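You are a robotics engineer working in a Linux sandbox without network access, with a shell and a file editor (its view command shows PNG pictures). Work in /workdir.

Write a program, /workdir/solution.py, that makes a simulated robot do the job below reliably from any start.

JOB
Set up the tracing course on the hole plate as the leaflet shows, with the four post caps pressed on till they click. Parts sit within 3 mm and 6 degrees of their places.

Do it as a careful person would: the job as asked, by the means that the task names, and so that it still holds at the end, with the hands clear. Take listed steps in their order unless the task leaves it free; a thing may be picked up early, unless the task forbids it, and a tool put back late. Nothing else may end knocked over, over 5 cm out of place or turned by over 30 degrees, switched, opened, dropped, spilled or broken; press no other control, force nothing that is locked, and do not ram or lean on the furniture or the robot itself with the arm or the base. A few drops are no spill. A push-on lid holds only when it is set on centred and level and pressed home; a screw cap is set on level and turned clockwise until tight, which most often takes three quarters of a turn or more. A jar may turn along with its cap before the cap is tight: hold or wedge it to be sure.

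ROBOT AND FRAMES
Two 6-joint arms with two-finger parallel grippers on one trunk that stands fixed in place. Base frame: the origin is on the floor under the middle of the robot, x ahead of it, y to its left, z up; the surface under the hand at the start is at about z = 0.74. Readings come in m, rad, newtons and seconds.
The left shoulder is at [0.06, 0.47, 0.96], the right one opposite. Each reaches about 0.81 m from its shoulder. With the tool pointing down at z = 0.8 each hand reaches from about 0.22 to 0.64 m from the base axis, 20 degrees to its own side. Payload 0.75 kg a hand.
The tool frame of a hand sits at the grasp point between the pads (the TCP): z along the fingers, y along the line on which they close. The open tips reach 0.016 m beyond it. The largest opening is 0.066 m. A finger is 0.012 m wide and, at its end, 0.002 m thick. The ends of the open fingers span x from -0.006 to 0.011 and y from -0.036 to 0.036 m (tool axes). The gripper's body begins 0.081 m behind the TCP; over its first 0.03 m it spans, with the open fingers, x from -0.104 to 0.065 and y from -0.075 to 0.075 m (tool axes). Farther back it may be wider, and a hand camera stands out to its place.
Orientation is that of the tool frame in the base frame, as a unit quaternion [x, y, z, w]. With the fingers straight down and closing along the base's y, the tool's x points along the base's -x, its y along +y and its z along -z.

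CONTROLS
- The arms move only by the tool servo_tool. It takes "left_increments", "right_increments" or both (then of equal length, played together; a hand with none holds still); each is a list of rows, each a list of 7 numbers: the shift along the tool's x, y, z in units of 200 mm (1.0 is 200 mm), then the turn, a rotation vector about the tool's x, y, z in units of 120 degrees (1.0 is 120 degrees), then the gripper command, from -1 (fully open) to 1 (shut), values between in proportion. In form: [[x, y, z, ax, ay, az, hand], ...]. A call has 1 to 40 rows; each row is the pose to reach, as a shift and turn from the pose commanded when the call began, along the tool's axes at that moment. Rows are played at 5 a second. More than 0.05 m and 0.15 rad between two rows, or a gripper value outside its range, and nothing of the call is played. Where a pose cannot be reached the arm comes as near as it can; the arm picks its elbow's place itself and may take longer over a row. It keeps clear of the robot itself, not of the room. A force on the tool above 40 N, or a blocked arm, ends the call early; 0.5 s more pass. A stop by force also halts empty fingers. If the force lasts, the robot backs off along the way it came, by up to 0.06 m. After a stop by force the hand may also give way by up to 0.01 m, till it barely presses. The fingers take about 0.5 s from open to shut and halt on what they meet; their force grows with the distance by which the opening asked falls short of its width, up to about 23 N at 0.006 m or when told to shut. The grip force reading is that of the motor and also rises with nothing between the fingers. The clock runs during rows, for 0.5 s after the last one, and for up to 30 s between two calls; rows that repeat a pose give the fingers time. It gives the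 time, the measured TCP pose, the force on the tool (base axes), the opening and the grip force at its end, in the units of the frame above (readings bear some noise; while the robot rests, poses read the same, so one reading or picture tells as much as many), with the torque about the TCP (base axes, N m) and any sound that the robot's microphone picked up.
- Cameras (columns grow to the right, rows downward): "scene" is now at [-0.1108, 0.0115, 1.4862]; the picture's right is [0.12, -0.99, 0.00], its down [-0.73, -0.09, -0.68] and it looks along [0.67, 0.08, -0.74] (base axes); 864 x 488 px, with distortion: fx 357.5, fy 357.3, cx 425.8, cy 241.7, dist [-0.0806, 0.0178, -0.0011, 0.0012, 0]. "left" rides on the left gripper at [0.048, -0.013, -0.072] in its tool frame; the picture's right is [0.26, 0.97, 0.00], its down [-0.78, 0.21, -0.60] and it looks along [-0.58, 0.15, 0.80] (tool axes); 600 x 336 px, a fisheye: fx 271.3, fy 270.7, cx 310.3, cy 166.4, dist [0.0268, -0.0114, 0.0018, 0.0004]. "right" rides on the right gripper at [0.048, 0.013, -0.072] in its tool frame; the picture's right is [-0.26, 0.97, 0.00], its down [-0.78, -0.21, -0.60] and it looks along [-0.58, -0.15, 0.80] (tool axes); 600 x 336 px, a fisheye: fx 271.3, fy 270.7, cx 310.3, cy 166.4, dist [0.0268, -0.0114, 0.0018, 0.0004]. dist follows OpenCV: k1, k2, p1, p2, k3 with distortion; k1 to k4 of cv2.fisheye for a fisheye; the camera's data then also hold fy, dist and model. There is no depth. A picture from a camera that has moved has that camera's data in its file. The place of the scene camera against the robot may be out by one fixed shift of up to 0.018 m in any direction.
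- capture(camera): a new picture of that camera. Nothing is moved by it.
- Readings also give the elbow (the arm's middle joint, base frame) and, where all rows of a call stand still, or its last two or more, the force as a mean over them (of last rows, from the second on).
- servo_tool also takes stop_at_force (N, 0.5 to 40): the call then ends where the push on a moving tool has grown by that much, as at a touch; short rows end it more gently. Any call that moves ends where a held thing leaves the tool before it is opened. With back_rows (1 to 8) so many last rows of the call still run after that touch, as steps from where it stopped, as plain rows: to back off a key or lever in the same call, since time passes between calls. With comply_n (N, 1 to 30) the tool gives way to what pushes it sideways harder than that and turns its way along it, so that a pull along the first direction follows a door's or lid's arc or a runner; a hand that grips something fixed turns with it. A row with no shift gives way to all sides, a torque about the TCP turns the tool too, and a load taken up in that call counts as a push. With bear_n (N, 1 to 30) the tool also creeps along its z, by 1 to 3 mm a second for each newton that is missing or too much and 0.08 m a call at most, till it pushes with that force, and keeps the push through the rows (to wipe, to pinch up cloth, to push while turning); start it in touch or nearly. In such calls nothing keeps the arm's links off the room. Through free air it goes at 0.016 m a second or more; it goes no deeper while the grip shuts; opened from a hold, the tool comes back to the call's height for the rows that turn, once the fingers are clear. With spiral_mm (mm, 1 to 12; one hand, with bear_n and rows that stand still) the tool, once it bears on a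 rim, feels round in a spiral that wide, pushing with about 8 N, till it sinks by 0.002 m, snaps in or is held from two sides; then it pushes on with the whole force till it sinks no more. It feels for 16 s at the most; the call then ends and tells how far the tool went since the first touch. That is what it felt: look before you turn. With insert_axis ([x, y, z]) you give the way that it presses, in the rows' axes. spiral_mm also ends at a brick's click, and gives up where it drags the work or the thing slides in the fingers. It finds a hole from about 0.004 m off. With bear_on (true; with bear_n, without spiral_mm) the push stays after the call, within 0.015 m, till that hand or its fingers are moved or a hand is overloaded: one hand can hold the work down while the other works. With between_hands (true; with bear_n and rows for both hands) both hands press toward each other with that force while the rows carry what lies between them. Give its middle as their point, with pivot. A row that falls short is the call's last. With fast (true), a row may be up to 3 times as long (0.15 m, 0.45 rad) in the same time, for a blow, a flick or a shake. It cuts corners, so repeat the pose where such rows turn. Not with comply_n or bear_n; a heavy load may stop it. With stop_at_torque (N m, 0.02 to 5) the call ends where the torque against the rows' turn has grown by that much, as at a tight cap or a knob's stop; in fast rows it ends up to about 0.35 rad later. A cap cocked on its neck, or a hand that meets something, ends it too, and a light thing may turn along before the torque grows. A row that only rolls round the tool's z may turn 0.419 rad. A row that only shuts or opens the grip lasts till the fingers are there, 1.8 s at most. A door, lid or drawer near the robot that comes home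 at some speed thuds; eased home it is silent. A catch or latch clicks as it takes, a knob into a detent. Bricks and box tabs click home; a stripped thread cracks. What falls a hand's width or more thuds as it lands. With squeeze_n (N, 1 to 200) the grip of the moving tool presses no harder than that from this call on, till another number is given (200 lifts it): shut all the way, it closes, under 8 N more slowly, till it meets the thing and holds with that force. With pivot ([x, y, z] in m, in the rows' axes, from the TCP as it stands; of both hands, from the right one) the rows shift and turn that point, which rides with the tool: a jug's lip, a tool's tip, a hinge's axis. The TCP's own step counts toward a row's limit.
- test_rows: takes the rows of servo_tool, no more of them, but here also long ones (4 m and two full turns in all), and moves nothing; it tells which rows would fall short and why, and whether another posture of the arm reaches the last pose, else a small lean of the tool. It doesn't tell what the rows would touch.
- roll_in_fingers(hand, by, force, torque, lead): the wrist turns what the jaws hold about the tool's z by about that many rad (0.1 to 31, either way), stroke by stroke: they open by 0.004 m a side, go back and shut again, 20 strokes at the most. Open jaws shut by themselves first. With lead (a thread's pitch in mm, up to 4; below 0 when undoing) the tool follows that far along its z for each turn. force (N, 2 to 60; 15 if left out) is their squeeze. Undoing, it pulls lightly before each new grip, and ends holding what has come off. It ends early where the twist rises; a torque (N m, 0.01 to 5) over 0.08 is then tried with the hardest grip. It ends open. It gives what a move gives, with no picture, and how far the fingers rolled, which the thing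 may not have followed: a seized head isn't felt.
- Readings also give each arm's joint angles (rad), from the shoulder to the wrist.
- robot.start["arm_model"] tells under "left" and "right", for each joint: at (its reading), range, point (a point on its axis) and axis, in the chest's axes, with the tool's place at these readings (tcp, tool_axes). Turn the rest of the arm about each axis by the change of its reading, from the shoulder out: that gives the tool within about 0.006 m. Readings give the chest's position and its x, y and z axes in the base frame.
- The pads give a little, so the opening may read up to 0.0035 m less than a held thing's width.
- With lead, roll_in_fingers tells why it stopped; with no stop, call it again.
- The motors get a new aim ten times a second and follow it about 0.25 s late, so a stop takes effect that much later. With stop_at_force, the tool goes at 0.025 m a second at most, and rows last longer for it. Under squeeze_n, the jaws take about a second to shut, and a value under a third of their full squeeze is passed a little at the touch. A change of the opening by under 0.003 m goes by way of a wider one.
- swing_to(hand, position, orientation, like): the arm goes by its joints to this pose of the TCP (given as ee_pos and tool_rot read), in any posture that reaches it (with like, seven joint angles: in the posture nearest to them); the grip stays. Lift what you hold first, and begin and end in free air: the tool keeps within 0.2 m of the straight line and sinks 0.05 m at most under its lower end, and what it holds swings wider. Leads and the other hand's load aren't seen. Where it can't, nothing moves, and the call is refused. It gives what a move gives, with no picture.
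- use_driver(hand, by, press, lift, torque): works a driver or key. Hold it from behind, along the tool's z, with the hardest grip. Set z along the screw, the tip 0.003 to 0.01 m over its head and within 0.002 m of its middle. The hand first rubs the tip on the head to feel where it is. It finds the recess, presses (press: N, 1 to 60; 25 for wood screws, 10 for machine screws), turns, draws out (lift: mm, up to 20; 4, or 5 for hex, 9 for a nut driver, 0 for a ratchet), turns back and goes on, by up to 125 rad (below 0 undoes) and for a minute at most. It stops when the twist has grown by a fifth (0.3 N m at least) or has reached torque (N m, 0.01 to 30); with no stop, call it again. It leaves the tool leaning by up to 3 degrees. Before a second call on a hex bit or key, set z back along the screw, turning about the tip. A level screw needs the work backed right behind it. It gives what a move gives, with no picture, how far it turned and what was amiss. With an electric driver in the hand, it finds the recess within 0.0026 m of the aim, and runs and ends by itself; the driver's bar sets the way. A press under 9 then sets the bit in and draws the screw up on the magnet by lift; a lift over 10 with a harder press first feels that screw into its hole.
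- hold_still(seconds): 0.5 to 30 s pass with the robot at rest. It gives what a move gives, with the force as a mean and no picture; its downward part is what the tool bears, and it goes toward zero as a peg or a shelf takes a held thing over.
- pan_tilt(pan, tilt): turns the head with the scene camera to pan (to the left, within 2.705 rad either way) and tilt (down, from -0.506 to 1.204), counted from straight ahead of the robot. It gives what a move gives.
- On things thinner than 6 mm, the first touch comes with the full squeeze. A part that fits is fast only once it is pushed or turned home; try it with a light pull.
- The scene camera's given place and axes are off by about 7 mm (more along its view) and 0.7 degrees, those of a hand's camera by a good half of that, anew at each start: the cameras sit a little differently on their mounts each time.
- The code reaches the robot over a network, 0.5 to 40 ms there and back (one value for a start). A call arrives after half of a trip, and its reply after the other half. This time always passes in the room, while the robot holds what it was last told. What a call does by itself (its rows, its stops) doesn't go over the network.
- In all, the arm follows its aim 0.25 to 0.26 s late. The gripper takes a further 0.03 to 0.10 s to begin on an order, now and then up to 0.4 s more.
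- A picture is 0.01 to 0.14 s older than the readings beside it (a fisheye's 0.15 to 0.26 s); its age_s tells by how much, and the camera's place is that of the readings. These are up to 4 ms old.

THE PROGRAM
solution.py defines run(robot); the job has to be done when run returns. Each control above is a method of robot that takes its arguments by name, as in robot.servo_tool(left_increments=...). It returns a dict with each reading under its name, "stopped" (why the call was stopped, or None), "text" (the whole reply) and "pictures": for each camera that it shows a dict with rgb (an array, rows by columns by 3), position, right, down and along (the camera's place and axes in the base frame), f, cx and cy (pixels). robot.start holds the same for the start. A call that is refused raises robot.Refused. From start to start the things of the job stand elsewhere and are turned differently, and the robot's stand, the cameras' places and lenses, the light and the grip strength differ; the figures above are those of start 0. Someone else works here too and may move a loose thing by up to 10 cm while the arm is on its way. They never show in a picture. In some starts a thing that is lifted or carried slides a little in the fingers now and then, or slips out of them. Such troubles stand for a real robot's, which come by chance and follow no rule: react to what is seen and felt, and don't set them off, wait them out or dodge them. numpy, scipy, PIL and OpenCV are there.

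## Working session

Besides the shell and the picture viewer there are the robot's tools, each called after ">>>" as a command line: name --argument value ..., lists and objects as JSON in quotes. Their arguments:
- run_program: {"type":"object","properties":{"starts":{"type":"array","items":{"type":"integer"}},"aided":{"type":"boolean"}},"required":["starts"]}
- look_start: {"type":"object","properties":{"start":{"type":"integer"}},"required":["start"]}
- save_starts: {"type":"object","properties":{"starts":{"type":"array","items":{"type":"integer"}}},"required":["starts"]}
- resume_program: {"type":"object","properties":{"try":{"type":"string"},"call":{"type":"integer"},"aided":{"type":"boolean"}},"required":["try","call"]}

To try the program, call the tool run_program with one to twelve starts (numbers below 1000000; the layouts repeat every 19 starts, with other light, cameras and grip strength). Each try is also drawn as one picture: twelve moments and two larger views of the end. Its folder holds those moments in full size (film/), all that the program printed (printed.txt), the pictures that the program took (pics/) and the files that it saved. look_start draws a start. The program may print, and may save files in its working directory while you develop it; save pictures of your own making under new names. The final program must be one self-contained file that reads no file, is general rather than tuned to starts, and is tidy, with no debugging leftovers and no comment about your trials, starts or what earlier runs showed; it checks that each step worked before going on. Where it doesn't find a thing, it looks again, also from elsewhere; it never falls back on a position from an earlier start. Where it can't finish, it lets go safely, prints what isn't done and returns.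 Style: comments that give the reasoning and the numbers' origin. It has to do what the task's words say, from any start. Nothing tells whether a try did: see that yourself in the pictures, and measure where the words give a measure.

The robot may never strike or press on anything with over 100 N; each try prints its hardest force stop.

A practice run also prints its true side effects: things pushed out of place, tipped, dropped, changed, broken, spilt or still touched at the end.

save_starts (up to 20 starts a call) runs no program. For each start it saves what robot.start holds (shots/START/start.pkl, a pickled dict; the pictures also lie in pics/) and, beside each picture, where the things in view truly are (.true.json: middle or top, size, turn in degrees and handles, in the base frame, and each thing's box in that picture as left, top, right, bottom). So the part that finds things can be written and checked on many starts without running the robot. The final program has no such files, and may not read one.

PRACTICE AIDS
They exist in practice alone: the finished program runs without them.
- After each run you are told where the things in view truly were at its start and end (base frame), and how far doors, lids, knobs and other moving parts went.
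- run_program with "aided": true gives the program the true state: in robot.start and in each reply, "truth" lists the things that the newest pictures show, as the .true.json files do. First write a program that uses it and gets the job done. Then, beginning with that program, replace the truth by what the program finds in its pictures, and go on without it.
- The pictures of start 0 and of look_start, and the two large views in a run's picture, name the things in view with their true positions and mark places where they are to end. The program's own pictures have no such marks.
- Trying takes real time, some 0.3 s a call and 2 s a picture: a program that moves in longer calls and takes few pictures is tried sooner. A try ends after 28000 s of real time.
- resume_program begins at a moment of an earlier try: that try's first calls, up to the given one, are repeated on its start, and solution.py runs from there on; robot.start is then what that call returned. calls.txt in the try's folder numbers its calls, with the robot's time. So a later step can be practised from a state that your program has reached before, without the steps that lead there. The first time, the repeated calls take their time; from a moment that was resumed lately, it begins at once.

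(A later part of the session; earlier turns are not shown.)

```bash
cd /workdir/dev && cat src/00_head.py src/10_geom.py src/20_view.py src/30_plate.py
```

```text
"""Set up the tracing course on the hole plate."""
import cv2
import numpy as np
from scipy.optimize import least_squares
from scipy.spatial import ConvexHull
from scipy.spatial.transform import Rotation

MM = 0.001
DEG = np.pi / 180
UP = np.array([0.0, 0.0, 1.0])
TABLE_Z = 0.74
DECK_Z = 0.762          # top of the hole plate and of both part boards (22 mm thick)


# ---------------------------------------------------------------- geometry

def unit(v):
    v = np.asarray(v, float)
    return v / (np.linalg.norm(v, axis=-1, keepdims=True) + 1e-12)


def rot_y(a):
    c, s = np.cos(a), np.sin(a)
    return np.array([[c, 0, s], [0, 1, 0], [-s, 0, c]])


def rot_z(a):
    c, s = np.cos(a), np.sin(a)
    return np.array([[c, -s, 0], [s, c, 0], [0, 0, 1]])


def rot_vec(v):
    return cv2.Rodrigues(np.asarray(v, float))[0]


def vec_of(rot):
    return Rotation.from_matrix(rot).as_rotvec()


def wrap(a):
    return (a + np.pi) % (2 * np.pi) - np.pi


def heading(v):
    return np.arctan2(v[1], v[0])


class Pose:
    """A frame: its origin p and its axes, the columns of R."""

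    def __init__(self, p=(0, 0, 0), R=None):
        self.p = np.array(p, float)
        self.R = np.eye(3) if R is None else np.array(R, float)

    def __mul__(self, other):
        return Pose(self.p + self.R @ other.p, self.R @ other.R)

    def inv(self):
        return Pose(-self.R.T @ self.p, self.R.T)

    def to_world(self, points):
        return np.asarray(points, float) @ self.R.T + self.p

    def to_local(self, points):
        return (np.asarray(points, float) - self.p) @ self.R

    def shifted(self, by):
        return Pose(self.p + by, self.R)

    def nudged(self, x):
        """Shifted by x[:3] and turned about its own origin by x[3:], both in the parent's axes."""
        return Pose(self.p + x[:3], rot_vec(x[3:]) @ self.R)

    def towards(self, other, share):
        turn = rot_vec(share * vec_of(self.R.T @ other.R))
        return Pose(self.p + share * (other.p - self.p), self.R @ turn)


def tool_axes(yaw, tilt):
    """Fingers down, their ends leaning by tilt towards the heading yaw; the camera trails."""
    return rot_z(yaw) @ rot_y(-tilt) @ np.diag([-1.0, 1.0, -1.0])


# ---------------------------------------------------------------- kinematics
# Link lengths: robot.start["arm_model"] with all joints turned back to zero. The arms are
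# mirror images, so the waist and both rolls count the other way on the left.

SIDES = {'left': -1.0, 'right': 1.0}
UPPER_ARM = np.array([0.0595, 0.0, 0.3])
FOREARM = 0.3
HAND = 0.1998
JOINT_LOW = np.array([-3.054, -1.815, 0.035, -3.054, -1.832, -3.054])
JOINT_HIGH = np.array([3.054, 1.2217, 3.106, 3.054, 2.199, 3.054])


def shoulder(side):
    return np.array([0.06, -0.47 * SIDES[side], 0.96])


def joint_frames(side, q):
    """Elbow, wrist, the six joint axes and the tool's pose."""
    s = SIDES[side]
    waist = rot_z(s * q[0])
    upper = waist @ rot_y(q[1])
    fore = upper @ rot_y(q[2])
    rolled = fore @ rot_z(s * q[3])
    tool = rolled @ rot_y(q[4]) @ rot_z(s * q[5])
    elbow = shoulder(side) + upper @ UPPER_ARM
    wrist = elbow + FOREARM * fore[:, 2]
    axes = np.array([s * UP, waist[:, 1], waist[:, 1], s * fore[:, 2], rolled[:, 1], s * tool[:, 2]])
    return elbow, wrist, axes, Pose(wrist + HAND * tool[:, 2], tool)


def forward(side, q):
    return joint_frames(side, q)[3]


def jacobian(side, q, point=None):
    """Shift of a point on the tool (the TCP by default) and turn of the tool, per joint."""
    elbow, wrist, axes, tool = joint_frames(side, q)
    pivots = np.array([shoulder(side), shoulder(side), elbow, wrist, wrist, wrist])
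    return np.vstack([np.cross(axes, (tool.p if point is None else point) - pivots).T, axes.T])


def inverse(side, pose):
    """Joint angles with the elbow up and the wrist bent forward; None beyond the arm's length."""
    s = SIDES[side]
    wrist = pose.p - HAND * pose.R[:, 2] - shoulder(side)
    upper, crank = np.linalg.norm(UPPER_ARM), np.arctan2(UPPER_ARM[0], UPPER_ARM[2])
    cos_bend = (wrist @ wrist - upper ** 2 - FOREARM ** 2) / (2 * upper * FOREARM)
    if abs(cos_bend) > 1:
        return None
    bend = np.arccos(cos_bend)
    waist = heading(wrist)
    lift = (np.arctan2(np.hypot(wrist[0], wrist[1]), wrist[2]) - crank
            - np.arctan2(FOREARM * np.sin(bend), upper + FOREARM * np.cos(bend)))
    w = (rot_z(waist) @ rot_y(lift + bend + crank)).T @ pose.R
    return np.array([s * waist, lift, bend + crank, s * np.arctan2(w[1, 2], w[0, 2]),
                     np.arccos(np.clip(w[2, 2], -1, 1)), s * np.arctan2(w[2, 1], -w[2, 0])])


# ---------------------------------------------------------------- pictures

# log(red / green) and log(blue / green) of each material under white light, then their tolerances.
COLOURS = {'red': (1.1, -0.08, 0.5, 0.25), 'green': (-0.85, -0.53, 0.5, 0.3), 'blue': (-0.48, 0.62, 0.3, 0.35),
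           'orange': (0.52, -1.25, 0.18, 0.55), 'brass': (0.25, -0.95, 0.15, 0.48), 'wood': (0.18, -0.3, 0.11, 0.15),
           'steel': (0.03, -0.04, 0.11, 0.17), 'black': (0, 0, 0.2, 0.25)}


def white_of(picture):
    """A camera's colour cast: the table, plate and walls that fill its picture are grey."""
    pixels = np.asarray(picture['rgb'], np.float32)[::3, ::3].reshape(-1, 3)
    top = pixels.max(axis=1)
    greys = pixels[(np.ptp(pixels, axis=1) < 0.25 * top) & (top > 80) & (top < 240)]
    return np.median(greys / greys[:, 1:2], axis=0) if len(greys) else np.ones(3, np.float32)


def given_camera(picture):
    axes = np.stack([picture['right'], picture['down'], picture['along']], axis=1)
    return Pose(picture['position'], Rotation.from_matrix(axes).as_matrix())


class View:
    """A picture with its lens and our best knowledge of where it was taken from."""

    def __init__(self, picture, pose, white=1.0):
        self.rgb = np.asarray(picture['rgb'], np.float32) / white
        self.colours = {}
        self.pose = pose
        self.fisheye = picture['model'] == 'fisheye'
        self.dist = np.array(picture['dist'], float)
        self.focal = np.array([picture['f'], picture['fy']], float)
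        self.centre = np.array([picture['cx'], picture['cy']], float)
        self.grey = self.rgb.mean(axis=2)
        smooth = cv2.GaussianBlur(self.rgb, (0, 0), 0.6)
        level = 32 * (cv2.GaussianBlur(self.grey, (0, 0), 5)[..., None] + 25)
        self.slope_x, self.slope_y = (cv2.Scharr(smooth, -1, *order) / level for order in ((1, 0), (0, 1)))
        self.free = np.ones(self.grey.shape, np.uint8)      # pixels that show the room
        if self.fisheye:
            # The lens's image circle ends about 300 px from the middle of the picture.
            rows, cols = np.indices(self.grey.shape)
            self.free[np.hypot(cols - cols.mean(), rows - rows.mean()) > 288] = 0

    def project(self, points, pose=None):
        x, y, z = np.moveaxis((pose or self.pose).to_local(points), -1, 0)
        k = self.dist
        if self.fisheye:
            r = np.hypot(x, y) + 1e-12
            t = np.arctan2(r, z)
            t2 = np.minimum(t * t, 2.5)
            scale = t * (1 + t2 * (k[0] + t2 * (k[1] + t2 * (k[2] + t2 * k[3])))) / r
            a, b = x * scale, y * scale
        else:
            x, y = x / np.maximum(z, 1e-3), y / np.maximum(z, 1e-3)
            r2 = x * x + y * y
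            scale = 1 + r2 * (k[0] + r2 * (k[1] + r2 * k[4]))
            a = x * scale + 2 * k[2] * x * y + k[3] * (r2 + 2 * x * x)
            b = y * scale + k[2] * (r2 + 2 * y * y) + 2 * k[3] * x * y
        return np.stack([a, b], axis=-1) * self.focal + self.centre

    def rays(self, pixels):
        pixels = np.asarray(pixels, float).reshape(-1, 1, 2)
        lens = np.array([[self.focal[0], 0, self.centre[0]], [0, self.focal[1], self.centre[1]], [0, 0, 1]])
        undistort = cv2.fisheye.undistortPoints if self.fisheye else cv2.undistortPoints
        flat = undistort(pixels, lens, self.dist).reshape(-1, 2)
        return unit(np.c_[flat, np.ones(len(flat))]) @ self.pose.R.T

    def on_level(self, pixels, z):
        """Where the pixels' rays meet the level plane at height z."""
        rays = self.rays(pixels)
        return self.pose.p + rays * ((z - self.pose.p[2]) / np.minimum(rays[:, 2], -1e-3))[:, None]

    def shows(self, pixels):
        return sample(self.free, pixels, cv2.INTER_NEAREST) > 0

    def colour(self, name):
        """How much (0 to 1) each pixel looks like this material."""
        if name not in self.colours:
            red, green, blue = cv2.split(np.log(cv2.GaussianBlur(self.rgb, (0, 0), 0.6) + 8))
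            u, v, u_range, v_range = COLOURS[name]
            like = 1 / (1 + (((red - green - u) / u_range) ** 2 + ((blue - green - v) / v_range) ** 2) ** 2)
            if name == 'black':     # black parts have a third of the table's brightness, steel in shadow 0.6
                like /= 1 + (self.grey / (0.52 * np.median(self.grey[self.free > 0]) + 1)) ** 8
            self.colours[name] = like.astype(np.float32)
        return self.colours[name]


def sample(image, pixels, mode=cv2.INTER_LINEAR):
    """The image's values at pixels of any shape [..., 2]; zero outside it."""
    shape = pixels.shape[:-1]
    flat = np.clip(pixels.reshape(-1, 2), -1e4, 1e4).astype(np.float32)
    count = len(flat)
    flat = np.pad(flat, ((0, -count % 512 if count else 512), (0, 0))).reshape(-1, 512, 2)
    values = cv2.remap(image, flat, None, mode)
    return values.reshape(-1, *image.shape[2:])[:count].reshape(*shape, *image.shape[2:])


def level_grid(x_range, y_range, z, step):
    x, y = np.meshgrid(np.arange(*x_range, step), np.arange(*y_range, step), indexing='ij')
    return np.stack([x, y, np.full_like(x, z)], axis=-1)


def disc(radius):
    return cv2.getStructuringElement(cv2.MORPH_ELLIPSE, (2 * radius + 1, 2 * radius + 1))


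# ---------------------------------------------------------------- the hole plate
# Plate frame: origin in the middle of its top, x from column A to F, y from row 1 to 4.
# The holes are 40 mm apart and the orange name bar lies along row 1.

HOLES = {column + row: np.array([(i - 2.5) * 0.04, (j - 1.5) * 0.04, 0.0])
         for i, column in enumerate('ABCDEF') for j, row in enumerate('1234')}
HOLE_POINTS = np.array(list(HOLES.values()))


def spot_darkness(grey, radius):
    """How much darker (0 to 1) each pixel is than its surroundings, for spots under that radius."""
    around = cv2.morphologyEx(grey, cv2.MORPH_CLOSE, disc(radius))
    return (around - grey) / (around + 10)


def find_plate(view):
    """The plate in a picture of the whole bench, by its pattern of holes; None if not seen."""
    step = 2 * MM
    grid = level_grid((0.15, 0.85), (-0.45, 0.45), DECK_Z, step)
    dark = spot_darkness(sample(view.grey, view.project(grid)), 5)
    spots = np.clip(cv2.GaussianBlur(dark, (0, 0), 1.5) - cv2.GaussianBlur(dark, (0, 0), 5), -0.1, 0.1)
    best = (-np.inf, None, None)
    for yaw in np.arange(0, 180, 2) * DEG:
        pattern = np.zeros((141, 141), np.float32)
        cells = np.round((HOLE_POINTS @ rot_z(yaw).T)[:, :2] / step).astype(int) + 70
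        pattern[cells[:, 0], cells[:, 1]] = 1 / len(cells)
        score = cv2.filter2D(spots, -1, pattern, borderType=cv2.BORDER_CONSTANT)
        at = np.unravel_index(score.argmax(), score.shape)
        if score[at] > best[0]:
            best = (score[at], grid[at], yaw)
    if best[0] < 0.035:
        return None
    plates = [Pose(best[1], rot_z(best[2] + turn)) for turn in (0, np.pi)]
    bar = level_grid((-0.04, 0.04), (-0.086, -0.072), 0.003, step).reshape(-1, 3)
    colours = [sample(view.rgb, view.project(plate.to_world(bar))) for plate in plates]
    return plates[int(np.argmax([np.mean(c[:, 0] - c[:, 2]) for c in colours]))]


def dark_spots(view):
    """Middles of the small round dark patches: candidates for holes."""
    grey = cv2.GaussianBlur(view.grey, (0, 0), 0.7)
    mask = (spot_darkness(grey, 18 if view.fisheye else 4) > 0.28) & (view.free > 0)
    _, _, stats, middles = cv2.connectedComponentsWithStats(mask.astype(np.uint8))
    area, box = stats[:, 4], stats[:, 2] * stats[:, 3]
    return middles[(area > 3) & (area < 1200) & (area > 0.5 * box)]


def camera_from_points(view, start, points, pixels, shift=0.03, turn=0.1):
    """The camera's pose that puts the points on the pixels, kept near start where they leave it open."""
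    spread = np.repeat([shift, turn], 3)

    def residuals(x):
        return np.r_[(view.project(points, start.nudged(x * spread)) - pixels).ravel() / 0.3, x]

    return start.nudged(least_squares(residuals, np.zeros(6), loss='soft_l1', max_nfev=25).x * spread)


def hole_middles(view, camera, plate):
    """Indices of the holes that show as whole rings near their expected places, and their pixels."""
    angles = np.linspace(0, 2 * np.pi, 24, endpoint=False)
    spokes = np.c_[np.cos(angles), np.sin(angles), 0 * angles]
    radii = np.linspace(2 * MM, 8 * MM, 31)
    circle = np.c_[spokes[:, :2], np.ones(len(spokes))]
    pixels = view.project(plate.to_world(HOLE_POINTS[:, None, None] + spokes[:, None] * radii[:, None]), camera)
    greys = sample(view.grey, pixels, cv2.INTER_CUBIC)
    found, middles = [], []
    for k in np.nonzero(view.shows(pixels).all(axis=(1, 2)))[0]:
        rise = np.maximum(np.diff(greys[k], axis=1), 0) ** 2
        edge = rise @ ((radii[1:] + radii[:-1]) / 2) / (rise.sum(axis=1) + 1e-9)
        fit = np.linalg.lstsq(circle, edge, rcond=None)[0]
        is_dark = np.mean(greys[k][:, :5]) < 0.8 * np.percentile(greys[k][:, -3:], 20)
        if is_dark and np.std(circle @ fit - edge) < 0.35 * MM and abs(fit[2] - 4.6 * MM) < 0.8 * MM:
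            found.append(k)
            middles.append(HOLE_POINTS[k] + [fit[0], fit[1], 0])
    return np.array(found, int), view.project(plate.to_world(np.reshape(middles, (-1, 3))), camera)


def match_holes(view, plate, reach):
    """The plate's holes in a picture, if they lie within reach of where they are expected.

    Returns their indices, their pixels and the camera's pose that they imply, or None.
    """
    spots = dark_spots(view)
    if len(spots) < 4:
        return None
    holes = plate.to_world(HOLE_POINTS)
    flat = view.on_level(spots, DECK_Z)
    shifts = (flat[:, None] - holes[None]).reshape(-1, 3)
    shifts = shifts[np.linalg.norm(shifts, axis=1) < reach]
    # Every pairing of a spot with a hole proposes a shift; the best supported ones are tried out.
    votes = np.exp(-np.sum((shifts[:, None] - shifts[None]) ** 2, axis=2) / (5 * MM) ** 2).sum(axis=1)
    best, tried = None, []
    for shift in shifts[np.argsort(-votes)]:
        if len(tried) == 6:
            break
        if any(np.linalg.norm(shift - other) < 15 * MM for other in tried):
            continue
        tried.append(shift)
        camera = view.pose.shifted(-shift)
        for limit in (8 * MM, 8 * MM, 4 * MM, 2 * MM):
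            gaps = np.linalg.norm(view.project(holes, camera)[:, None] - spots[None], axis=2)
            near = gaps.min(axis=1) < limit * view.focal[0] / np.linalg.norm(holes - camera.p, axis=1) + 0.5
            if near.sum() < 4:
                break
            camera = camera_from_points(view, camera, holes[near], spots[gaps.argmin(axis=1)][near])
        else:
            if best is None or near.sum() > best[0]:
                best = (near.sum(), camera)
    if best is None:
        return None
    camera = best[1]
    for _ in range(2):
        found, pixels = hole_middles(view, camera, plate)
        if len(found) < 4:
            return None
        camera = camera_from_points(view, view.pose, holes[found], pixels)
    good = np.linalg.norm(view.project(holes[found], camera) - pixels, axis=1) < 0.8
    return (found[good], pixels[good], camera) if good.sum() >= 4 else None
```

```bash
cd /workdir/dev && cat src/40_arm.py src/45_calib.py e4.py x3.py
```

```text
# ---------------------------------------------------------------- one arm

OPEN = 0.066


def gravity_load(side, q):
    """Torque of the arm's own weight on each joint (N m), for links of about 0.8 kg."""
    elbow, wrist, axes, tool = joint_frames(side, q)
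    base = shoulder(side)
    weights = np.array([0.7 * elbow + 0.3 * base, 0.55 * wrist + 0.45 * elbow, (wrist + tool.p) / 2])
    force = -9.81 * np.outer([0.8, 0.75, 0.85], UP)
    return np.array([axes[j] @ np.cross(weights[first:] - pivot, force[first:]).sum(axis=0) for j, (first, pivot)
                     in enumerate([(0, base), (0, base), (1, elbow), (2, wrist), (2, wrist), (2, wrist)])])


class Calibration:
    """What lies between an arm's motor readings and the true place of its tool and camera."""

    # Joint zeros (the tool is 2 to 6 degrees from its reading), the camera's shift and turn on
    # its mount (4 mm, 0.4 degrees), and the give of shoulder, elbow and wrist per N m of load.
    SPREAD = np.r_[np.array([1.5, 1.0, 1.0, 3, 3, 3]) * DEG, [4 * MM] * 3, [0.4 * DEG] * 3,
                   np.array([0.05, 0.15, 0.3]) * DEG]

    def __init__(self, side, x=None):
        self.side = side
        self.x = np.zeros(len(self.SPREAD)) if x is None else x
        s = SIDES[side]
        axes = np.array([[-0.26 * s, 0.97, 0], [-0.78, -0.21 * s, -0.6], [-0.58, -0.15 * s, 0.8]]).T
        self.mount = Pose([0.048, 0.013 * s, -0.072], Rotation.from_matrix(axes).as_matrix()).nudged(self.x[6:12])

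    def bend(self, load):
        """True minus read joint angles."""
        give = self.x[[12, 12, 13, 14, 14, 14]]
        return self.x[:6] + give * (load - [0, 8.0, 3.5, 0, 0, 0])

    def tool(self, q, load=None):
        return forward(self.side, q + self.bend(gravity_load(self.side, q) if load is None else load))

    def motors(self, pose):
        """The readings at which the tool truly has this pose, or None."""
        q = inverse(self.side, pose)
        return None if q is None else q - self.bend(gravity_load(self.side, q))


class Arm:
    def __init__(self, robot, side):
        self.robot, self.side = robot, side
        self.cal = Calibration(side)
        self.opening = OPEN                 # the opening last asked for
        self.trim = np.zeros((2, 6))        # learnt extra lag of each joint, going down and going up
        self.way = np.zeros(6)              # the direction in which each joint was last driven
        self.take(robot.start)
        self.commanded = self.read_pose()

    def read_pose(self):
        return Pose(self.reply[self.side + '_ee_pos'],
                    Rotation.from_quat(self.reply[self.side + '_tool_rot']).as_matrix())

    def take(self, reply):
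        """Notes a reply. Joint angles come in steps of 1 mrad, so the finer TCP reading refines them."""
        self.reply = reply
        q = np.delete(reply[self.side + '_joint angles'], 2)
        read, model = self.read_pose(), forward(self.side, q)
        weight = 1 / np.repeat([0.12 * MM, 0.0008], 3)
        system = np.vstack([jacobian(self.side, q) * weight[:, None], np.eye(6) / 0.0005])
        gap = np.r_[read.p - model.p, vec_of(read.R @ model.R.T)] * weight
        self.q = q + np.linalg.lstsq(system, np.r_[gap, np.zeros(6)], rcond=None)[0]

    @property
    def tool(self):
        return self.cal.tool(self.q)

    @property
    def gap(self):
        return self.reply[self.side + '_opening']

    def lag(self, q, way):
        """Reading minus command of joints that are driven in the direction way (0: left at rest).

        The joints sag and have friction, both growing with their load; the figures were measured
        by stepping each joint to and fro, and trim follows what differs on the day.
        """
        load = gravity_load(self.side, q)
        sag = np.array([0, 0.165 * load[1], 0.1 * load[2], 0, 0.25 + 0.6 * load[4], 0]) * DEG
        friction = np.array([0.22, 0.11 * load[1], 0.19 * load[2], 0.1, 0.12, 0.3]) * DEG
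        up, down = sag - friction + self.trim[1], sag + friction + self.trim[0]
        return np.where(way > 0, up, np.where(way < 0, down, (up + down) / 2))

    def drive(self, poses, opening=None, **options):
        """Plays commanded poses as rows; returns why the call was stopped, or None."""
        self.opening = self.opening if opening is None else opening
        grip = float(np.clip(1 - 2 * self.opening / OPEN, -1, 1))
        for first in range(0, len(poses), 40):
            steps = [self.commanded.inv() * pose for pose in poses[first:first + 40]]
            rows = [[*map(float, step.p / 0.2), *map(float, vec_of(step.R) / (120 * DEG)), grip] for step in steps]
            self.take(self.robot.servo_tool(**{self.side + '_increments': rows}, **options))
            self.commanded = poses[first:first + 40][-1]
            if self.reply['stopped']:
                self.commanded = self.read_pose()
                return self.reply['stopped']
        return None

    def follow(self, joints, **options):
        """Drives through these motor angles, each command led by the lag its joint will have."""
        poses, last, at = [], self.commanded, self.q
        for q in joints:
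            self.way = np.where(np.abs(q - at) > 0.04 * DEG, np.sign(q - at), 0)
            at = np.where(self.way != 0, q, at)
            pose = forward(self.side, q - self.lag(q, self.way))
            step = last.inv() * pose
            count = int(max(np.linalg.norm(step.p) / 0.048, np.linalg.norm(vec_of(step.R)) / 0.145)) + 1
            poses += [last.towards(pose, (k + 1) / count) for k in range(count)]
            last = pose
        return self.drive(poses, **options)

    def line(self, goal, step=0.03, **options):
        """Moves the tool straight to a true pose."""
        start = self.tool
        count = int(max(np.linalg.norm(goal.p - start.p) / step,
                        np.linalg.norm(vec_of(start.R.T @ goal.R)) / 0.1)) + 1
        joints = [self.cal.motors(start.towards(goal, (k + 1) / count)) for k in range(count)]
        return self.follow([q for q in joints if q is not None], **options)

    def learn(self, goal):
        """After a move through free air: what the driven joints missed goes into their lag."""
        miss = np.clip(self.q - self.cal.motors(goal), -0.5 * DEG, 0.5 * DEG)
        for j in np.nonzero(self.way)[0]:
            self.trim[int(self.way[j] > 0), j] += 0.6 * miss[j]

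    def swing(self, goal, opening=None):
        """A move by the joints; it also pins the commanded pose down anew."""
        q = self.cal.motors(goal)
        self.way = np.sign(q - self.q)
        q = q - self.lag(q, self.way)
        pose = forward(self.side, q)
        self.take(self.robot.swing_to(hand=self.side, position=pose.p.tolist(), like=np.insert(q, 2, 0).tolist(),
                                      orientation=Rotation.from_matrix(pose.R).as_quat().tolist()))
        self.commanded = self.read_pose() if self.reply['stopped'] else pose

    def set_opening(self, opening, **options):
        self.drive([self.commanded], opening, **options)

    def look(self):
        """A picture from the hand, fingers masked out. It is up to 0.26 s old, so the arm rests first."""
        self.take(self.robot.hold_still(seconds=0.5))
        picture = self.robot.capture(camera=self.side)['pictures'][self.side]
        view = View(picture, self.tool * self.cal.mount)
        view.free[cv2.dilate(paint(view, fingers(self.gap), self.tool), disc(4)) > 0] = 0
        return view


# ---------------------------------------------------------------- calibration on the plate

def calibrate(arms, plate, sightings):
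    """Fits both arms' calibrations and the plate's place to all holes seen; returns the plate.

    A sighting is (side, motor angles, view, hole indices, pixels). Play in the gears leaves about
    0.1 degrees per joint unexplained, so each picture counts as one camera pose that good.
    """
    size = len(Calibration.SPREAD)
    sides = list(arms)
    loads = [gravity_load(side, q) for side, q, _ in sightings]
    error = np.repeat([0.45 * MM, 0.12 * DEG], 3)

    def unpack(x):
        cals = {side: Calibration(side, x[k * size:(k + 1) * size] * Calibration.SPREAD)
                for k, side in enumerate(sides)}
        return cals, plate.nudged(np.r_[x[-3:-1] * 0.05, 0, 0, 0, x[-1] * 0.1])

    def residuals(x):
        cals, moved = unpack(x)
        parts = [x]
        for (side, q, camera), load in zip(sightings, loads):
            model, seen = cals[side].tool(q, load) * cals[side].mount, moved * camera
            parts.append(np.r_[model.p - seen.p, cv2.Rodrigues(model.R @ seen.R.T)[0].ravel()] / error)
        return np.concatenate(parts)

    start = np.r_[np.concatenate([arms[side].cal.x / Calibration.SPREAD for side in sides]), 0, 0, 0]
    cals, plate = unpack(least_squares(residuals, start, loss='soft_l1', f_scale=2.5, max_nfev=15).x)
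    for side in sides:
        arms[side].cal = cals[side]
    return plate


def radial(side,p,tilt,dyaw=0.): return tool_axes(heading(np.asarray(p)-shoulder(side))+dyaw,tilt)
def park(a): a.swing(Pose([0.33,-0.48*SIDES[a.side],1.03],tool_axes(0,0)))
def ok(a,pose):
    q=a.cal.motors(pose); return q is not None and q[2]>0.5 and q[1]<1.19 and q[4]>0.35 and abs(q[5])<2.9
def startup(robot):
    arms={s:Arm(robot,s) for s in SIDES}
    for a in arms.values(): park(a)
    robot.pan_tilt(pan=-0.1,tilt=0.9)
    pic=robot.capture(camera='scene')['pictures']['scene']; scene=View(pic,given_camera(pic))
    plate=find_plate(scene); sight=[]
    for s,a in arms.items():
        for k,(tilt,dyaw,dist) in enumerate([(0.1,0,0.22),(0.0,-0.9,0.14),(0.45,-0.6,0.12),(0.5,0,0.25),(0.45,0.6,0.12),(0.0,0.9,0.14),(-0.25,0,0.16),(0.25,0,0.1)]):
            R=radial(s,plate.p,tilt,dyaw); p=plate.p-(R@a.cal.mount.R)[:,2]*dist; p[2]=max(p[2],0.89)
            back=unit((shoulder(s)-p)*[1,1,0])
            while not ok(a,Pose(p,R)): p=p+back*0.01
            a.line(Pose(p,R),step=0.04); v=a.look()
            m=match_holes(v,plate,0.08 if k==0 else 0.03)
            if m is None: print('none',s,k); continue

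            sight.append((s,a.q,plate.inv()*m[2])); plate=calibrate(arms,plate,sight)
        park(a)
    print('plate',plate.p,heading(plate.R[:,0])/DEG)
    for s,a in arms.items(): print(s,a.cal.x[:6]/DEG,a.cal.x[6:9]/MM,a.cal.x[9:]/DEG)
    return arms,plate,scene,sight
def vantage(a,point,distance):
    for tilt in (0,-0.15,0.15,-0.3,0.3,0.45,0.6,0.75):
        R=radial(a.side,point,tilt); sight=R@unit([-0.28,-0.08*SIDES[a.side],0.96]); T=Pose(point-distance*sight-R@a.cal.mount.p,R)
        q=a.cal.motors(T)
        if q is not None and ok(a,T) and q[1]>-0.3: return T
def run(robot):
    np.set_printoptions(precision=2,suppress=True,linewidth=170)
    S=[]; look=Arm.look
    def lk(self):
        self.take(self.robot.hold_still(seconds=0.5)); pic=self.robot.capture(camera=self.side)['pictures'][self.side]
        S.append((self.side,self.q,self.gap,dict(pic,rgb=cv2.imencode('.png',np.asarray(pic['rgb']))[1])))
        view=View(pic,self.tool*self.cal.mount); view.free[cv2.dilate(paint(view,fingers(self.gap),self.tool),disc(4))>0]=0; return view
    Arm.look=lk
    import io,contextlib
    with contextlib.redirect_stdout(io.StringIO()) as f: arms,plate,scene,sight=startup(robot)
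    if 'none' in f.getvalue(): print(f.getvalue())
    for s,pts in (('right',[(0.34,-0.45),(0.48,-0.45),(0.62,-0.45),(0.62,-0.2),(0.48,-0.2),(0.34,-0.2)]),('left',[(0.34,0.3),(0.48,0.3),(0.62,0.3),(0.62,0.05),(0.48,0.05),(0.34,0.05)])):
        a=arms[s]
        for p in pts:
            T=vantage(a,np.array([*p,TABLE_Z]),0.28); a.line(T,step=0.04); a.look()
        if s=='left':
            a.line(Pose([0.52,0.12,0.97],tool_axes(-0.45,0.75)),step=0.04); a.look()
        park(a)
    pic=robot.capture(camera='scene')['pictures']['scene']
    import pickle; pickle.dump(dict(S=S,scene=dict(pic,rgb=cv2.imencode('.png',np.asarray(pic['rgb']))[1]),plate=(plate.p,plate.R),cal={s:a.cal.x for s,a in arms.items()},sight=[(s,q,c.p,c.R) for s,q,c in sight]),open('out.pkl','wb'))
```

```bash
cd /workdir/dev && cat src/50_shapes.py src/52_parts.py src/55_fit.py src/70_search.py
```

```text
# ---------------------------------------------------------------- shapes

class Shape:
    """A solid made of convex pieces, each given by its corners."""

    def __init__(self, pieces):
        self.pieces = pieces
        self.hulls = [ConvexHull(piece) for piece in pieces]
        faces = [np.unique(hull.equations.round(6), axis=0) for hull in self.hulls]
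        self.faces = np.concatenate(faces)
        self.first_faces = np.cumsum([0] + [len(some) for some in faces[:-1]])

    def skin(self, spacing):
        """Points about this far apart along all edges."""
        points = [np.concatenate(self.pieces)]
        for hull in self.hulls:
            ends = hull.points[np.concatenate([hull.simplices[:, pair] for pair in ([0, 1], [1, 2], [0, 2])])]
            shares = np.linspace(0, 1, int(2 * np.ptp(hull.points, axis=0).max() / spacing) + 2)[:, None, None]
            points.append((ends[:, 0] * (1 - shares) + ends[:, 1] * shares).reshape(-1, 3))
        points = np.concatenate(points)
        return points[np.unique(np.round(points / spacing), axis=0, return_index=True)[1]]

    def distance(self, points):
        """A lower bound of each point's distance from the solid; negative inside."""
        heights = points @ self.faces[:, :3].T + self.faces[:, 3]
        return np.maximum.reduceat(heights, self.first_faces, axis=1).min(axis=1)

    def hides(self, points, eye):
        """Whether the solid stands between each point and the eye."""
        here = points @ self.faces[:, :3].T + self.faces[:, 3] + 0.08 * MM
        rise = (eye - points) @ self.faces[:, :3].T + 1e-12
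        enters = np.maximum.reduceat(np.where(rise < 0, -here / rise, 0), self.first_faces, axis=1)
        leaves = np.minimum.reduceat(np.where(rise > 0, -here / rise, 1), self.first_faces, axis=1)
        return (np.maximum(enters, 0) < leaves).any(axis=1)


def lathe(*profiles, count=24):
    """Convex pieces of a round part, each from a profile of (radius, height) pairs in mm."""
    angles = np.linspace(0, 2 * np.pi, count, endpoint=False)
    return [np.concatenate([np.c_[r * np.cos(angles), r * np.sin(angles), np.full(count, z)] for r, z in profile]) * MM
            for profile in profiles]


def ball_profile(radius, height, count=9):
    return [(radius * np.sin(a), height - radius * np.cos(a)) for a in np.linspace(0.2, np.pi - 0.2, count)]


def slab(length, width, bottom, top, corner):
    """A box with rounded upright edges, in mm."""
    rim = [(sx * (length / 2 - corner + corner * np.cos(a)), sy * (width / 2 - corner + corner * np.sin(a)))
           for sx in (-1, 1) for sy in (-1, 1) for a in np.linspace(0, np.pi / 2, 4)]
    return np.array([(x, y, z) for x, y in rim for z in (bottom, top)]) * MM


def sections(*levels):
    """The corners of a convex piece given by rectangles (x range, y range, z) in mm."""
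    return np.array([(a, b, z) for x, y, z in levels for a in x for b in y]) * MM


# The hand in the tool's frame, from pictures that the other hand took of it.
FINGER = [sections(((0.3, 7.7), (0, 1.5), 15.4), ((-15, 14.5), (2.8, 19.5), -22)),
          sections(((-15, 18), (3, 25), -21), ((-19, 23), (3.5, 32), -29), ((-27, 28), (5, 31), -52),
                   ((-19, 19), (7, 30), -75))]
HAND_BODY = [sections(((-24, 24), (-78, 78), -73), ((-24, 24), (-78, 78), -102)),                   # rail
             sections(((20, 60), (-26, 26), -66), ((20, 65), (-26, 26), -94)),                      # camera
             sections(((-104, -85), (-27, 27), -91), ((-111, -36), (-27, 27), -114), ((-95, -36), (-27, 27), -137)),
             sections(((-40, 30), (-28, 28), -86), ((-40, 30), (-28, 28), -230))]                   # wrist


def fingers(gap):
    return [(piece + [0, gap / 2, 0]) * [1, sign, 1] for piece in FINGER for sign in (-1, 1)]


def paint(view, pieces, pose):
    """The pixels that these convex pieces cover."""
    mask = np.zeros(view.grey.shape, np.uint8)
    for piece in pieces:
        corners = pose.to_world(piece)
        if view.pose.to_local(corners)[:, 2].max() > 0:
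            hull = cv2.convexHull(np.clip(view.project(corners), -2000, 2000).astype(np.float32))
            cv2.fillConvexPoly(mask, np.round(hull * 16).astype(np.int32), 1, shift=4)
    return mask


def outline(view, shape, pose, spacing=3.0):
    """Points (part frame) some pixels apart along a shape's visible edges, their pixels and outward normals."""
    eye = pose.to_local(view.pose.p)
    points, tangents = [], []
    for piece in shape.pieces:
        along = unit(piece.mean(axis=0) - eye)
        across = unit(np.cross(along, [0.3, 0.5, 0.81]))
        ahead = (piece - eye) @ np.c_[across, np.cross(along, across), along]
        flat = (ahead[:, :2] / np.maximum(ahead[:, 2:], 1e-3) * view.focal[0]).astype(np.float32)
        ring = cv2.convexHull(flat, returnPoints=False).ravel()
        ring = np.r_[ring, ring[0]]
        marks = np.r_[0, np.cumsum(np.linalg.norm(np.diff(flat[ring], axis=0), axis=1))]
        at = np.arange(spacing / 2, min(marks[-1], 3000), spacing)
        edge = np.searchsorted(marks, at) - 1
        share = ((at - marks[edge]) / (marks[edge + 1] - marks[edge]))[:, None]
        first, second = piece[ring[edge]], piece[ring[edge + 1]]
        points.append(first * (1 - share) + second * share)
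        tangents.append(unit(second - first))
    points, tangents = np.concatenate(points), np.concatenate(tangents)
    visible = ~shape.hides(points, eye)
    points, tangents = points[visible], tangents[visible]
    pixels = view.project(pose.to_world(points))
    run = unit(view.project(pose.to_world(points + 0.1 * MM * tangents)) - pixels)
    return points, pixels, np.c_[run[:, 1], -run[:, 0]]


# ---------------------------------------------------------------- the parts and the leaflet
# Sizes are in mm and were measured on close-up pictures. A part's frame has its origin in the
# middle of its underside, z up and, for a contour, x along the bar.

class Kind:
    """One sort of part. It has its colour up to the height tinted, most of it about the height middle."""

    def __init__(self, name, family, pieces, colour, tinted, middle, width, grips):
        self.name, self.family, self.colour = name, family, colour
        self.tinted, self.middle, self.width = tinted * MM, middle * MM, width * MM
        self.grips = np.array(grips) * MM       # heights at which the pads may hold it, best first
        self.shape = Shape(pieces)
        self.skin = self.shape.skin(4 * MM)
        self.height = self.skin[:, 2].max()
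        self.pegged = family in ('pin', 'post')
        # In a hole the peg does not show.
        self.seated_shape = Shape(pieces[1:]) if self.pegged else self.shape


def pin(name, colour, tinted, middle, *head):
    body = [(9.3, 14), (9.9, 14.6), (9.9, 27.4), (9.3, 28)]
    return Kind(name, 'pin', lathe(PEG_PROFILE, body, *head), colour, tinted, middle, 20, (23, 25.5, 21))


def contour(name, colour, half_wire):
    """A bar with a hole near each end and a 5 mm wire, symmetric about the middle, on two collars."""
    path = np.array(half_wire + [(-x, z) for x, z in half_wire[-2::-1]])
    knots = [lathe(ball_profile(2.5, z, 4), count=8)[0] + [x * MM, 0, 0] for x, z in path]
    marks = [lathe(profile, count=16)[0] + [side * x * MM, 0, 0] for side in (-1, 1)
             for x, profile in ((60, [(4.5, 8), (4.5, 8.05)]), (35.5, [(4.3, 8), (4.3, 10)]))]
    wire = [np.concatenate(pair) for pair in zip(knots, knots[1:])]
    return Kind(name, 'contour', [slab(142, 22, 0, 8, 7)] + marks + wire, colour, 8.02, 4, 22, (5.5, 7.5))


PEG = 14 * MM               # length of the 8 mm peg under each pin and post
PEG_PROFILE = [(3, 0), (4, 1), (4, 14)]
START_CONE = pin('start cone', 'green', 58, 27, [(9, 28), (0.6, 58)])
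FINISH_CONE = pin('finish cone', 'red', 58, 27, [(9, 28), (0.6, 58)])
BALL = pin('gauge ball', 'black', 28.1, 19, [(3, 28), (3, 47)], ball_profile(10, 56))
TEACH = pin('teach point', 'brass', 70, 26, [(3.9, 28), (3.9, 53), (0.3, 70)])
POST = Kind('post', 'post', lathe(PEG_PROFILE, [(8.4, 14), (9, 14.6), (9, 43.4), (8.4, 44)],
                                  [(4, 44), (4, 69.5), (3.2, 71.3), (2, 72)]), 'steel', 72, 32, 18, (33, 38, 27))
ZIGZAG = contour('zigzag contour', 'black', [(35.5, 10), (35.5, 52), (32, 58), (15, 32), (0, 62)])
WAVE = contour('wave contour', 'blue', [(35.5, 10), (35, 32), (30, 52), (22, 59.5), (13, 50), (0, 33)])
ARCH = contour('arch contour', 'red', [(35.5, 10), (35.5, 35), (32, 50), (24, 61), (13, 67.5), (0, 69.5)])
RING = Kind('ring', 'ring', lathe([(9.9, 0), (9.9, 8)], [(4.5, 8), (4.5, 8.05)]), 'steel', 8.02, 4, 20, (7.8,))
CAP = Kind('cap', 'cap', lathe([(8.9, 0), (8.9, 14), (6.5, 18)]), 'orange', 18, 9, 18, (10, 12))

STEM_TOP = 58 * MM          # of a post above the plate; its shoulder is at 30 mm
# The leaflet's steps in their order: the part, its holes and the height of its underside above the plate.
COURSE = [(START_CONE, ['A2'], -14), (FINISH_CONE, ['F3'], -14), (BALL, ['D3'], -14), (TEACH, ['C2'], -14),
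          *[(POST, [hole], -14) for hole in ('B1', 'E1', 'B4', 'E4')],
          (ZIGZAG, ['B4', 'E4'], 30), (WAVE, ['B1', 'E1'], 30), (ARCH, ['B1', 'B4'], 38),
          *[(RING, [hole], 38) for hole in ('E1', 'E4')],
          *[(CAP, [hole], 47) for hole in ('B1', 'E1', 'B4', 'E4')]]

PLATE_SIZE = np.array([0.25, 0.18])
BOARD_SIZE = np.array([0.25, 0.21])
BOARD = Shape([slab(*BOARD_SIZE / MM, -22, 0, 5)])


class Part:
    def __init__(self, kind, pose):
        self.kind, self.pose = kind, pose

    @property
    def middle(self):
        return self.pose.to_world(self.kind.middle * UP)


def shape_at(kind, pose):
    """What shows of a part at this pose."""
    in_hole = abs(pose.p[2] - (DECK_Z - PEG)) < 4 * MM and pose.R[2, 2] > 0.9
    return kind.seated_shape if in_hole else kind.shape


# ---------------------------------------------------------------- fitting a shape to pictures

def edge_strength(view, pixels, normals):
    """Relative change of colour per pixel across a line with these normals."""
    change = sample(view.slope_x, pixels) * normals[..., :1] + sample(view.slope_y, pixels) * normals[..., 1:]
    return np.sqrt(np.sum(change ** 2, axis=-1))


def find_edges(view, pixels, normals, reach):
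    """For each point of an outline: how far out along its normal the edge lies, and a weight."""
    steps = np.linspace(-reach, reach, int(8 * reach) + 1)
    strength = edge_strength(view, pixels[:, None] + steps[:, None] * normals[:, None], normals[:, None])
    is_peak = (strength[:, 1:-1] >= strength[:, :-2]) & (strength[:, 1:-1] > strength[:, 2:])
    merit = is_peak * np.sqrt(strength[:, 1:-1]) * np.exp(-(steps[1:-1] / reach) ** 2)
    best, rows = merit.argmax(axis=1) + 1, np.arange(len(pixels))
    before, peak, after = (strength[rows, best + k] for k in (-1, 0, 1))
    finer = np.clip(0.5 * (after - before) / np.maximum(2 * peak - before - after, 1e-9), -0.5, 0.5)
    weight = (merit.max(axis=1) > 0) * peak ** 2 / (peak ** 2 + 0.03 ** 2)
    return steps[best] + finer * (steps[1] - steps[0]), weight


def fit_shape(views, shape, start, spread, reaches=(4, 3, 2, 1.5)):
    """Moves a shape onto its edges in the views; returns its pose and the share of its outline found.

    spread gives the uncertainty of start: three shifts and three turns along the part's own axes.
    """
    x, found = np.zeros(6), 0.0

    def place(values):
        return start * Pose().nudged(values * spread)

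    for reach in reaches:
        slopes, gaps, weights = [], [], []
        for view in views:
            points, pixels, normals = outline(view, shape, place(x))
            seen = view.shows(pixels)
            points, pixels, normals = points[seen], pixels[seen], normals[seen]
            gap, weight = find_edges(view, pixels, normals, reach)
            moved = [view.project(place(x + 0.01 * e).to_world(points)) - pixels for e in np.eye(6)]
            slopes.append(np.sum(np.array(moved) * normals, axis=2).T / 0.01)
            gaps.append(gap)
            weights.append(weight)
        slope, gap, weight = map(np.concatenate, (slopes, gaps, weights))
        if len(gap) < 6:
            return start, 0.0
        step = np.zeros(6)
        for width in (reach, reach / 2, reach / 4, reach / 4):
            trust = weight / (1 + ((gap - slope @ step) / width) ** 2) ** 2 / 0.8 ** 2
            step = np.linalg.solve((slope.T * trust) @ slope + np.eye(6), (slope.T * trust) @ gap - x)
        x = x + step
        found = np.mean(weight * (np.abs(gap - slope @ step) < 0.8))
    return place(x), found


def likeness(view, kind, pose, shifts):
    """How well (0 to 1) a part fits a picture at each of these shifts, and the share of it that is in view.

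    Half of the score is for edges along its outline, half for its colour inside and not outside.
    """
    size = view.focal[0] * kind.width / np.linalg.norm(pose.p - view.pose.p)
    points, _, normals = outline(view, shape_at(kind, pose), pose, max(2.0, size / 6))
    pixels = view.project(pose.to_world(points)[None] + shifts[:, None])
    seen = view.shows(pixels)
    strength = edge_strength(view, pixels, normals[None])
    edges = np.sum(seen * strength / (strength + 0.04), axis=1) / (seen.sum(axis=1) + 3)
    tinted = seen & (points[:, 2] <= kind.tinted)
    inside, outside = (sample(view.colour(kind.colour), pixels + normals * step * max(1.5, size / 12)) for step in (-1, 1))
    # Steel looks like the table and the plate, so there its surroundings say nothing.
    colour = inside * (1 - (0.25 if kind.colour == 'steel' else 0.8) * outside)
    return (edges + np.sum(tinted * colour, axis=1) / (tinted.sum(axis=1) + 3)) / 2, seen.mean(axis=1)


# ---------------------------------------------------------------- finding things

def on_deck(decks, point, margin=0.0):
    """Whether a point lies over the plate or a board; a deck is (pose, size)."""
    return any(np.all(np.abs(pose.to_local(point)[:2]) < size / 2 + margin) for pose, size in decks)


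def best_views(views, kind, pose, count):
    """The views that show a part at this pose best: whole and from near."""
    points = pose.to_world(kind.skin[::max(1, len(kind.skin) // 12)])
    merit = np.array([np.mean(view.shows(view.project(points))) ** 2 / np.linalg.norm(pose.p - view.pose.p)
                      for view in views])
    return [views[k] for k in np.argsort(-merit)[:count] if merit[k] > max(0.45 * merit.max(), 0.6)]


def score_grid(views, kind, pose, reach, step):
    """Level shifts within reach and a part's likeness at each, as a mean over the views.

    The views disagree by a millimetre or two, so each counts with its best score one step around.
    """
    count = int(round(reach / step))
    shifts = level_grid(*[(-count * step, (count + 0.5) * step)] * 2, 0, step)
    total, weight = 0, 0.05
    for view in views:
        score, seen = (x.reshape(shifts.shape[:2]) for x in likeness(view, kind, pose, shifts.reshape(-1, 3)))
        total = total + seen * (0.7 * cv2.dilate(score, np.ones((3, 3))) + 0.3 * score)
        weight = weight + seen
    return shifts.reshape(-1, 3), (np.zeros(shifts.shape[:2]) + total / weight).ravel()


def play(kind, pose):
    """How far a resting part may be from a first guess: shifts and turns along its own axes."""
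    if kind.family == 'contour':        # it may lie askew across the board's blocks
        return np.array([6 * MM, 6 * MM, 4 * MM, 1 * DEG, 2 * DEG, 6 * DEG])
    if abs(pose.R[2, 2]) > 0.9:
        return np.array([4 * MM, 4 * MM, 1.2 * MM, 0, 0, 0])
    vertical = np.abs(pose.R[2])
    return np.r_[(4 - 2.8 * vertical) * MM, (1 + 9 * vertical[:2]) * DEG, 0]


def refine(views, kind, pose, spread=None):
    """A part's pose fitted to the views, and its likeness there."""
    views = best_views(views, kind, pose, 3)
    if not views:
        return pose, 0.0
    reaches = (7, 5, 3, 2, 1.5) if kind.family == 'contour' else (3, 2, 1.5)
    pose = fit_shape(views, shape_at(kind, pose), pose, play(kind, pose) if spread is None else spread, reaches)[0]
    return pose, score_grid(views, kind, pose, 0.6 * MM, 0.6 * MM)[1].max()


def resting_poses(kind, point, level, toppled):
    """The ways in which a part may stand or, if toppled, lie on a level with its middle over a point."""
    x, y = point[:2]
    if kind.family == 'contour':
        lift = 4 * MM if level == DECK_Z else 0     # halfway between the board and its 8 mm blocks
        return [] if toppled else [Pose([x, y, level + lift], rot_z(yaw)) for yaw in np.arange(0, 180, 7.5) * DEG]
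    if not toppled:
        sunk = [PEG] if kind.pegged and level == DECK_Z else []
        return [Pose([x, y, level - depth]) for depth in sunk + [0]]
    axes = [rot_z(yaw) @ rot_y(np.pi / 2) for yaw in np.arange(0, 360, 15) * DEG]
    poses = [Pose(np.array([x, y, level + kind.width / 2]) - kind.middle * R[:, 2], R) for R in axes]
    return poses + ([Pose([x, y, level + kind.height], rot_y(np.pi))] if kind is CAP else [])


class Survey:
    """What a set of views shows of a stretch of the table."""

    STEP = 2.5 * MM

    def __init__(self, views, x_range, y_range):
        self.views, self.ranges = views, (x_range, y_range)
        self.projections = {}

    def blobs(self, colour, z, smallest):
        """Patches of the level z that have a colour in most views, as their points; smallest is an area."""
        grid = level_grid(*self.ranges, z, self.STEP)
        if z not in self.projections:
            pixels = [view.project(grid).astype(np.float32) for view in self.views]
            weights = [view.shows(at) / np.sum((grid - view.pose.p) ** 2, axis=2) for view, at in zip(self.views, pixels)]
            self.projections[z] = pixels, np.float32(weights / (np.sum(weights, axis=0) + 1))
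        share = sum(sample(view.colour(colour), at) * weight for view, at, weight in zip(self.views, *self.projections[z]))
        # The closing bridges the wire that crosses a contour's bar.
        mask = cv2.morphologyEx(np.uint8(share > 0.45), cv2.MORPH_CLOSE, disc(1))
        count, labels, stats, _ = cv2.connectedComponentsWithStats(mask)
        return [grid[labels == k] for k in range(1, count) if stats[k, 4] * self.STEP ** 2 > smallest]

    def boards(self):
        found = []
        for points in self.blobs('wood', DECK_Z, 0.4 * BOARD_SIZE.prod()):
            middle, size, angle = cv2.minAreaRect(np.float32(points[:, :2]))
            pose = Pose([*middle, DECK_Z], rot_z((angle + 90 * (size[1] > size[0])) * DEG))
            near = sorted(self.views, key=lambda view: np.linalg.norm(view.pose.p - pose.p))[:6]
            spread = np.array([8 * MM, 8 * MM, 0, 0, 0, 3 * DEG])
            found.append(fit_shape(near, BOARD, pose, spread, (9, 6, 4, 2))[0])
        return found

    def leads(self, kind, decks, everywhere):
        """Places worth a closer look for this kind, as (point, level, reach)."""
        if kind.colour == 'steel':      # no colour gives it away: comb the decks, or else everything
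            tiles = level_grid(*self.ranges, DECK_Z, 0.04).reshape(-1, 3)
            return [(tile, level, 0.022) for tile in tiles for level in (DECK_Z, TABLE_Z)
                    if (on_deck(decks, tile, 0.015) if level == DECK_Z else everywhere and not on_deck(decks, tile, -0.015))]
        leads, is_bar = [], kind.family == 'contour'
        for level, z in ((TABLE_Z, 0.745 if is_bar else 0.756), (DECK_Z, 0.771)):
            for points in self.blobs(kind.colour, z, (25 * MM if is_bar else 10 * MM) ** 2):
                middle, size, _ = cv2.minAreaRect(np.float32(points[:, :2]))
                middle = np.array([*middle, z]) if is_bar else points.mean(axis=0)
                if (0.05 < max(size) < 0.18 if is_bar else max(size) < 0.08) and (
                        on_deck(decks, middle, 0.01) if level == DECK_Z else not on_deck(decks, middle, -0.005)):
                    leads.append((middle, level, 0.008 + (0.142 - min(max(size), 0.142)) / 2 * is_bar))
        return leads

    def find(self, kind, decks, known, wanted=1):
        """Up to wanted parts of this kind apart from the known ones, the likeliest first."""
        found = []
        for toppled, everywhere in ((False, False), (False, True), (True, True)):
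            if everywhere and not toppled and kind.colour != 'steel':
                continue
            guesses = []
            for point, level, reach in self.leads(kind, decks, everywhere):
                poses = resting_poses(kind, point, level, toppled)
                views = best_views(self.views, kind, poses[0], 3) if poses else []
                for pose in poses if views else []:
                    shifts, scores = score_grid(views, kind, pose, reach, max(2 * MM, reach / 12))
                    guesses.append((scores.max(), pose.shifted(shifts[scores.argmax()])))
            for _, pose in sorted(guesses, key=lambda guess: -guess[0])[:3 * wanted + 3]:
                pose, score = refine(self.views, kind, pose)
                found.append((score, Part(kind, pose)))
            chosen = []
            for score, part in sorted(found, key=lambda entry: -entry[0]):
                others = known + [other for _, other in chosen]
                if score > FOUND and all(other.kind.shape.distance(other.pose.to_local([part.middle]))[0] > 3 * MM for other in others):
                    chosen.append((score, part))
            self.last = sorted(found, key=lambda entry: -entry[0])
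            if len(chosen) >= wanted and chosen[wanted - 1][0] > SURE:
                break
        return [part for _, part in chosen[:wanted]]


FOUND, SURE = 0.5, 0.6
```

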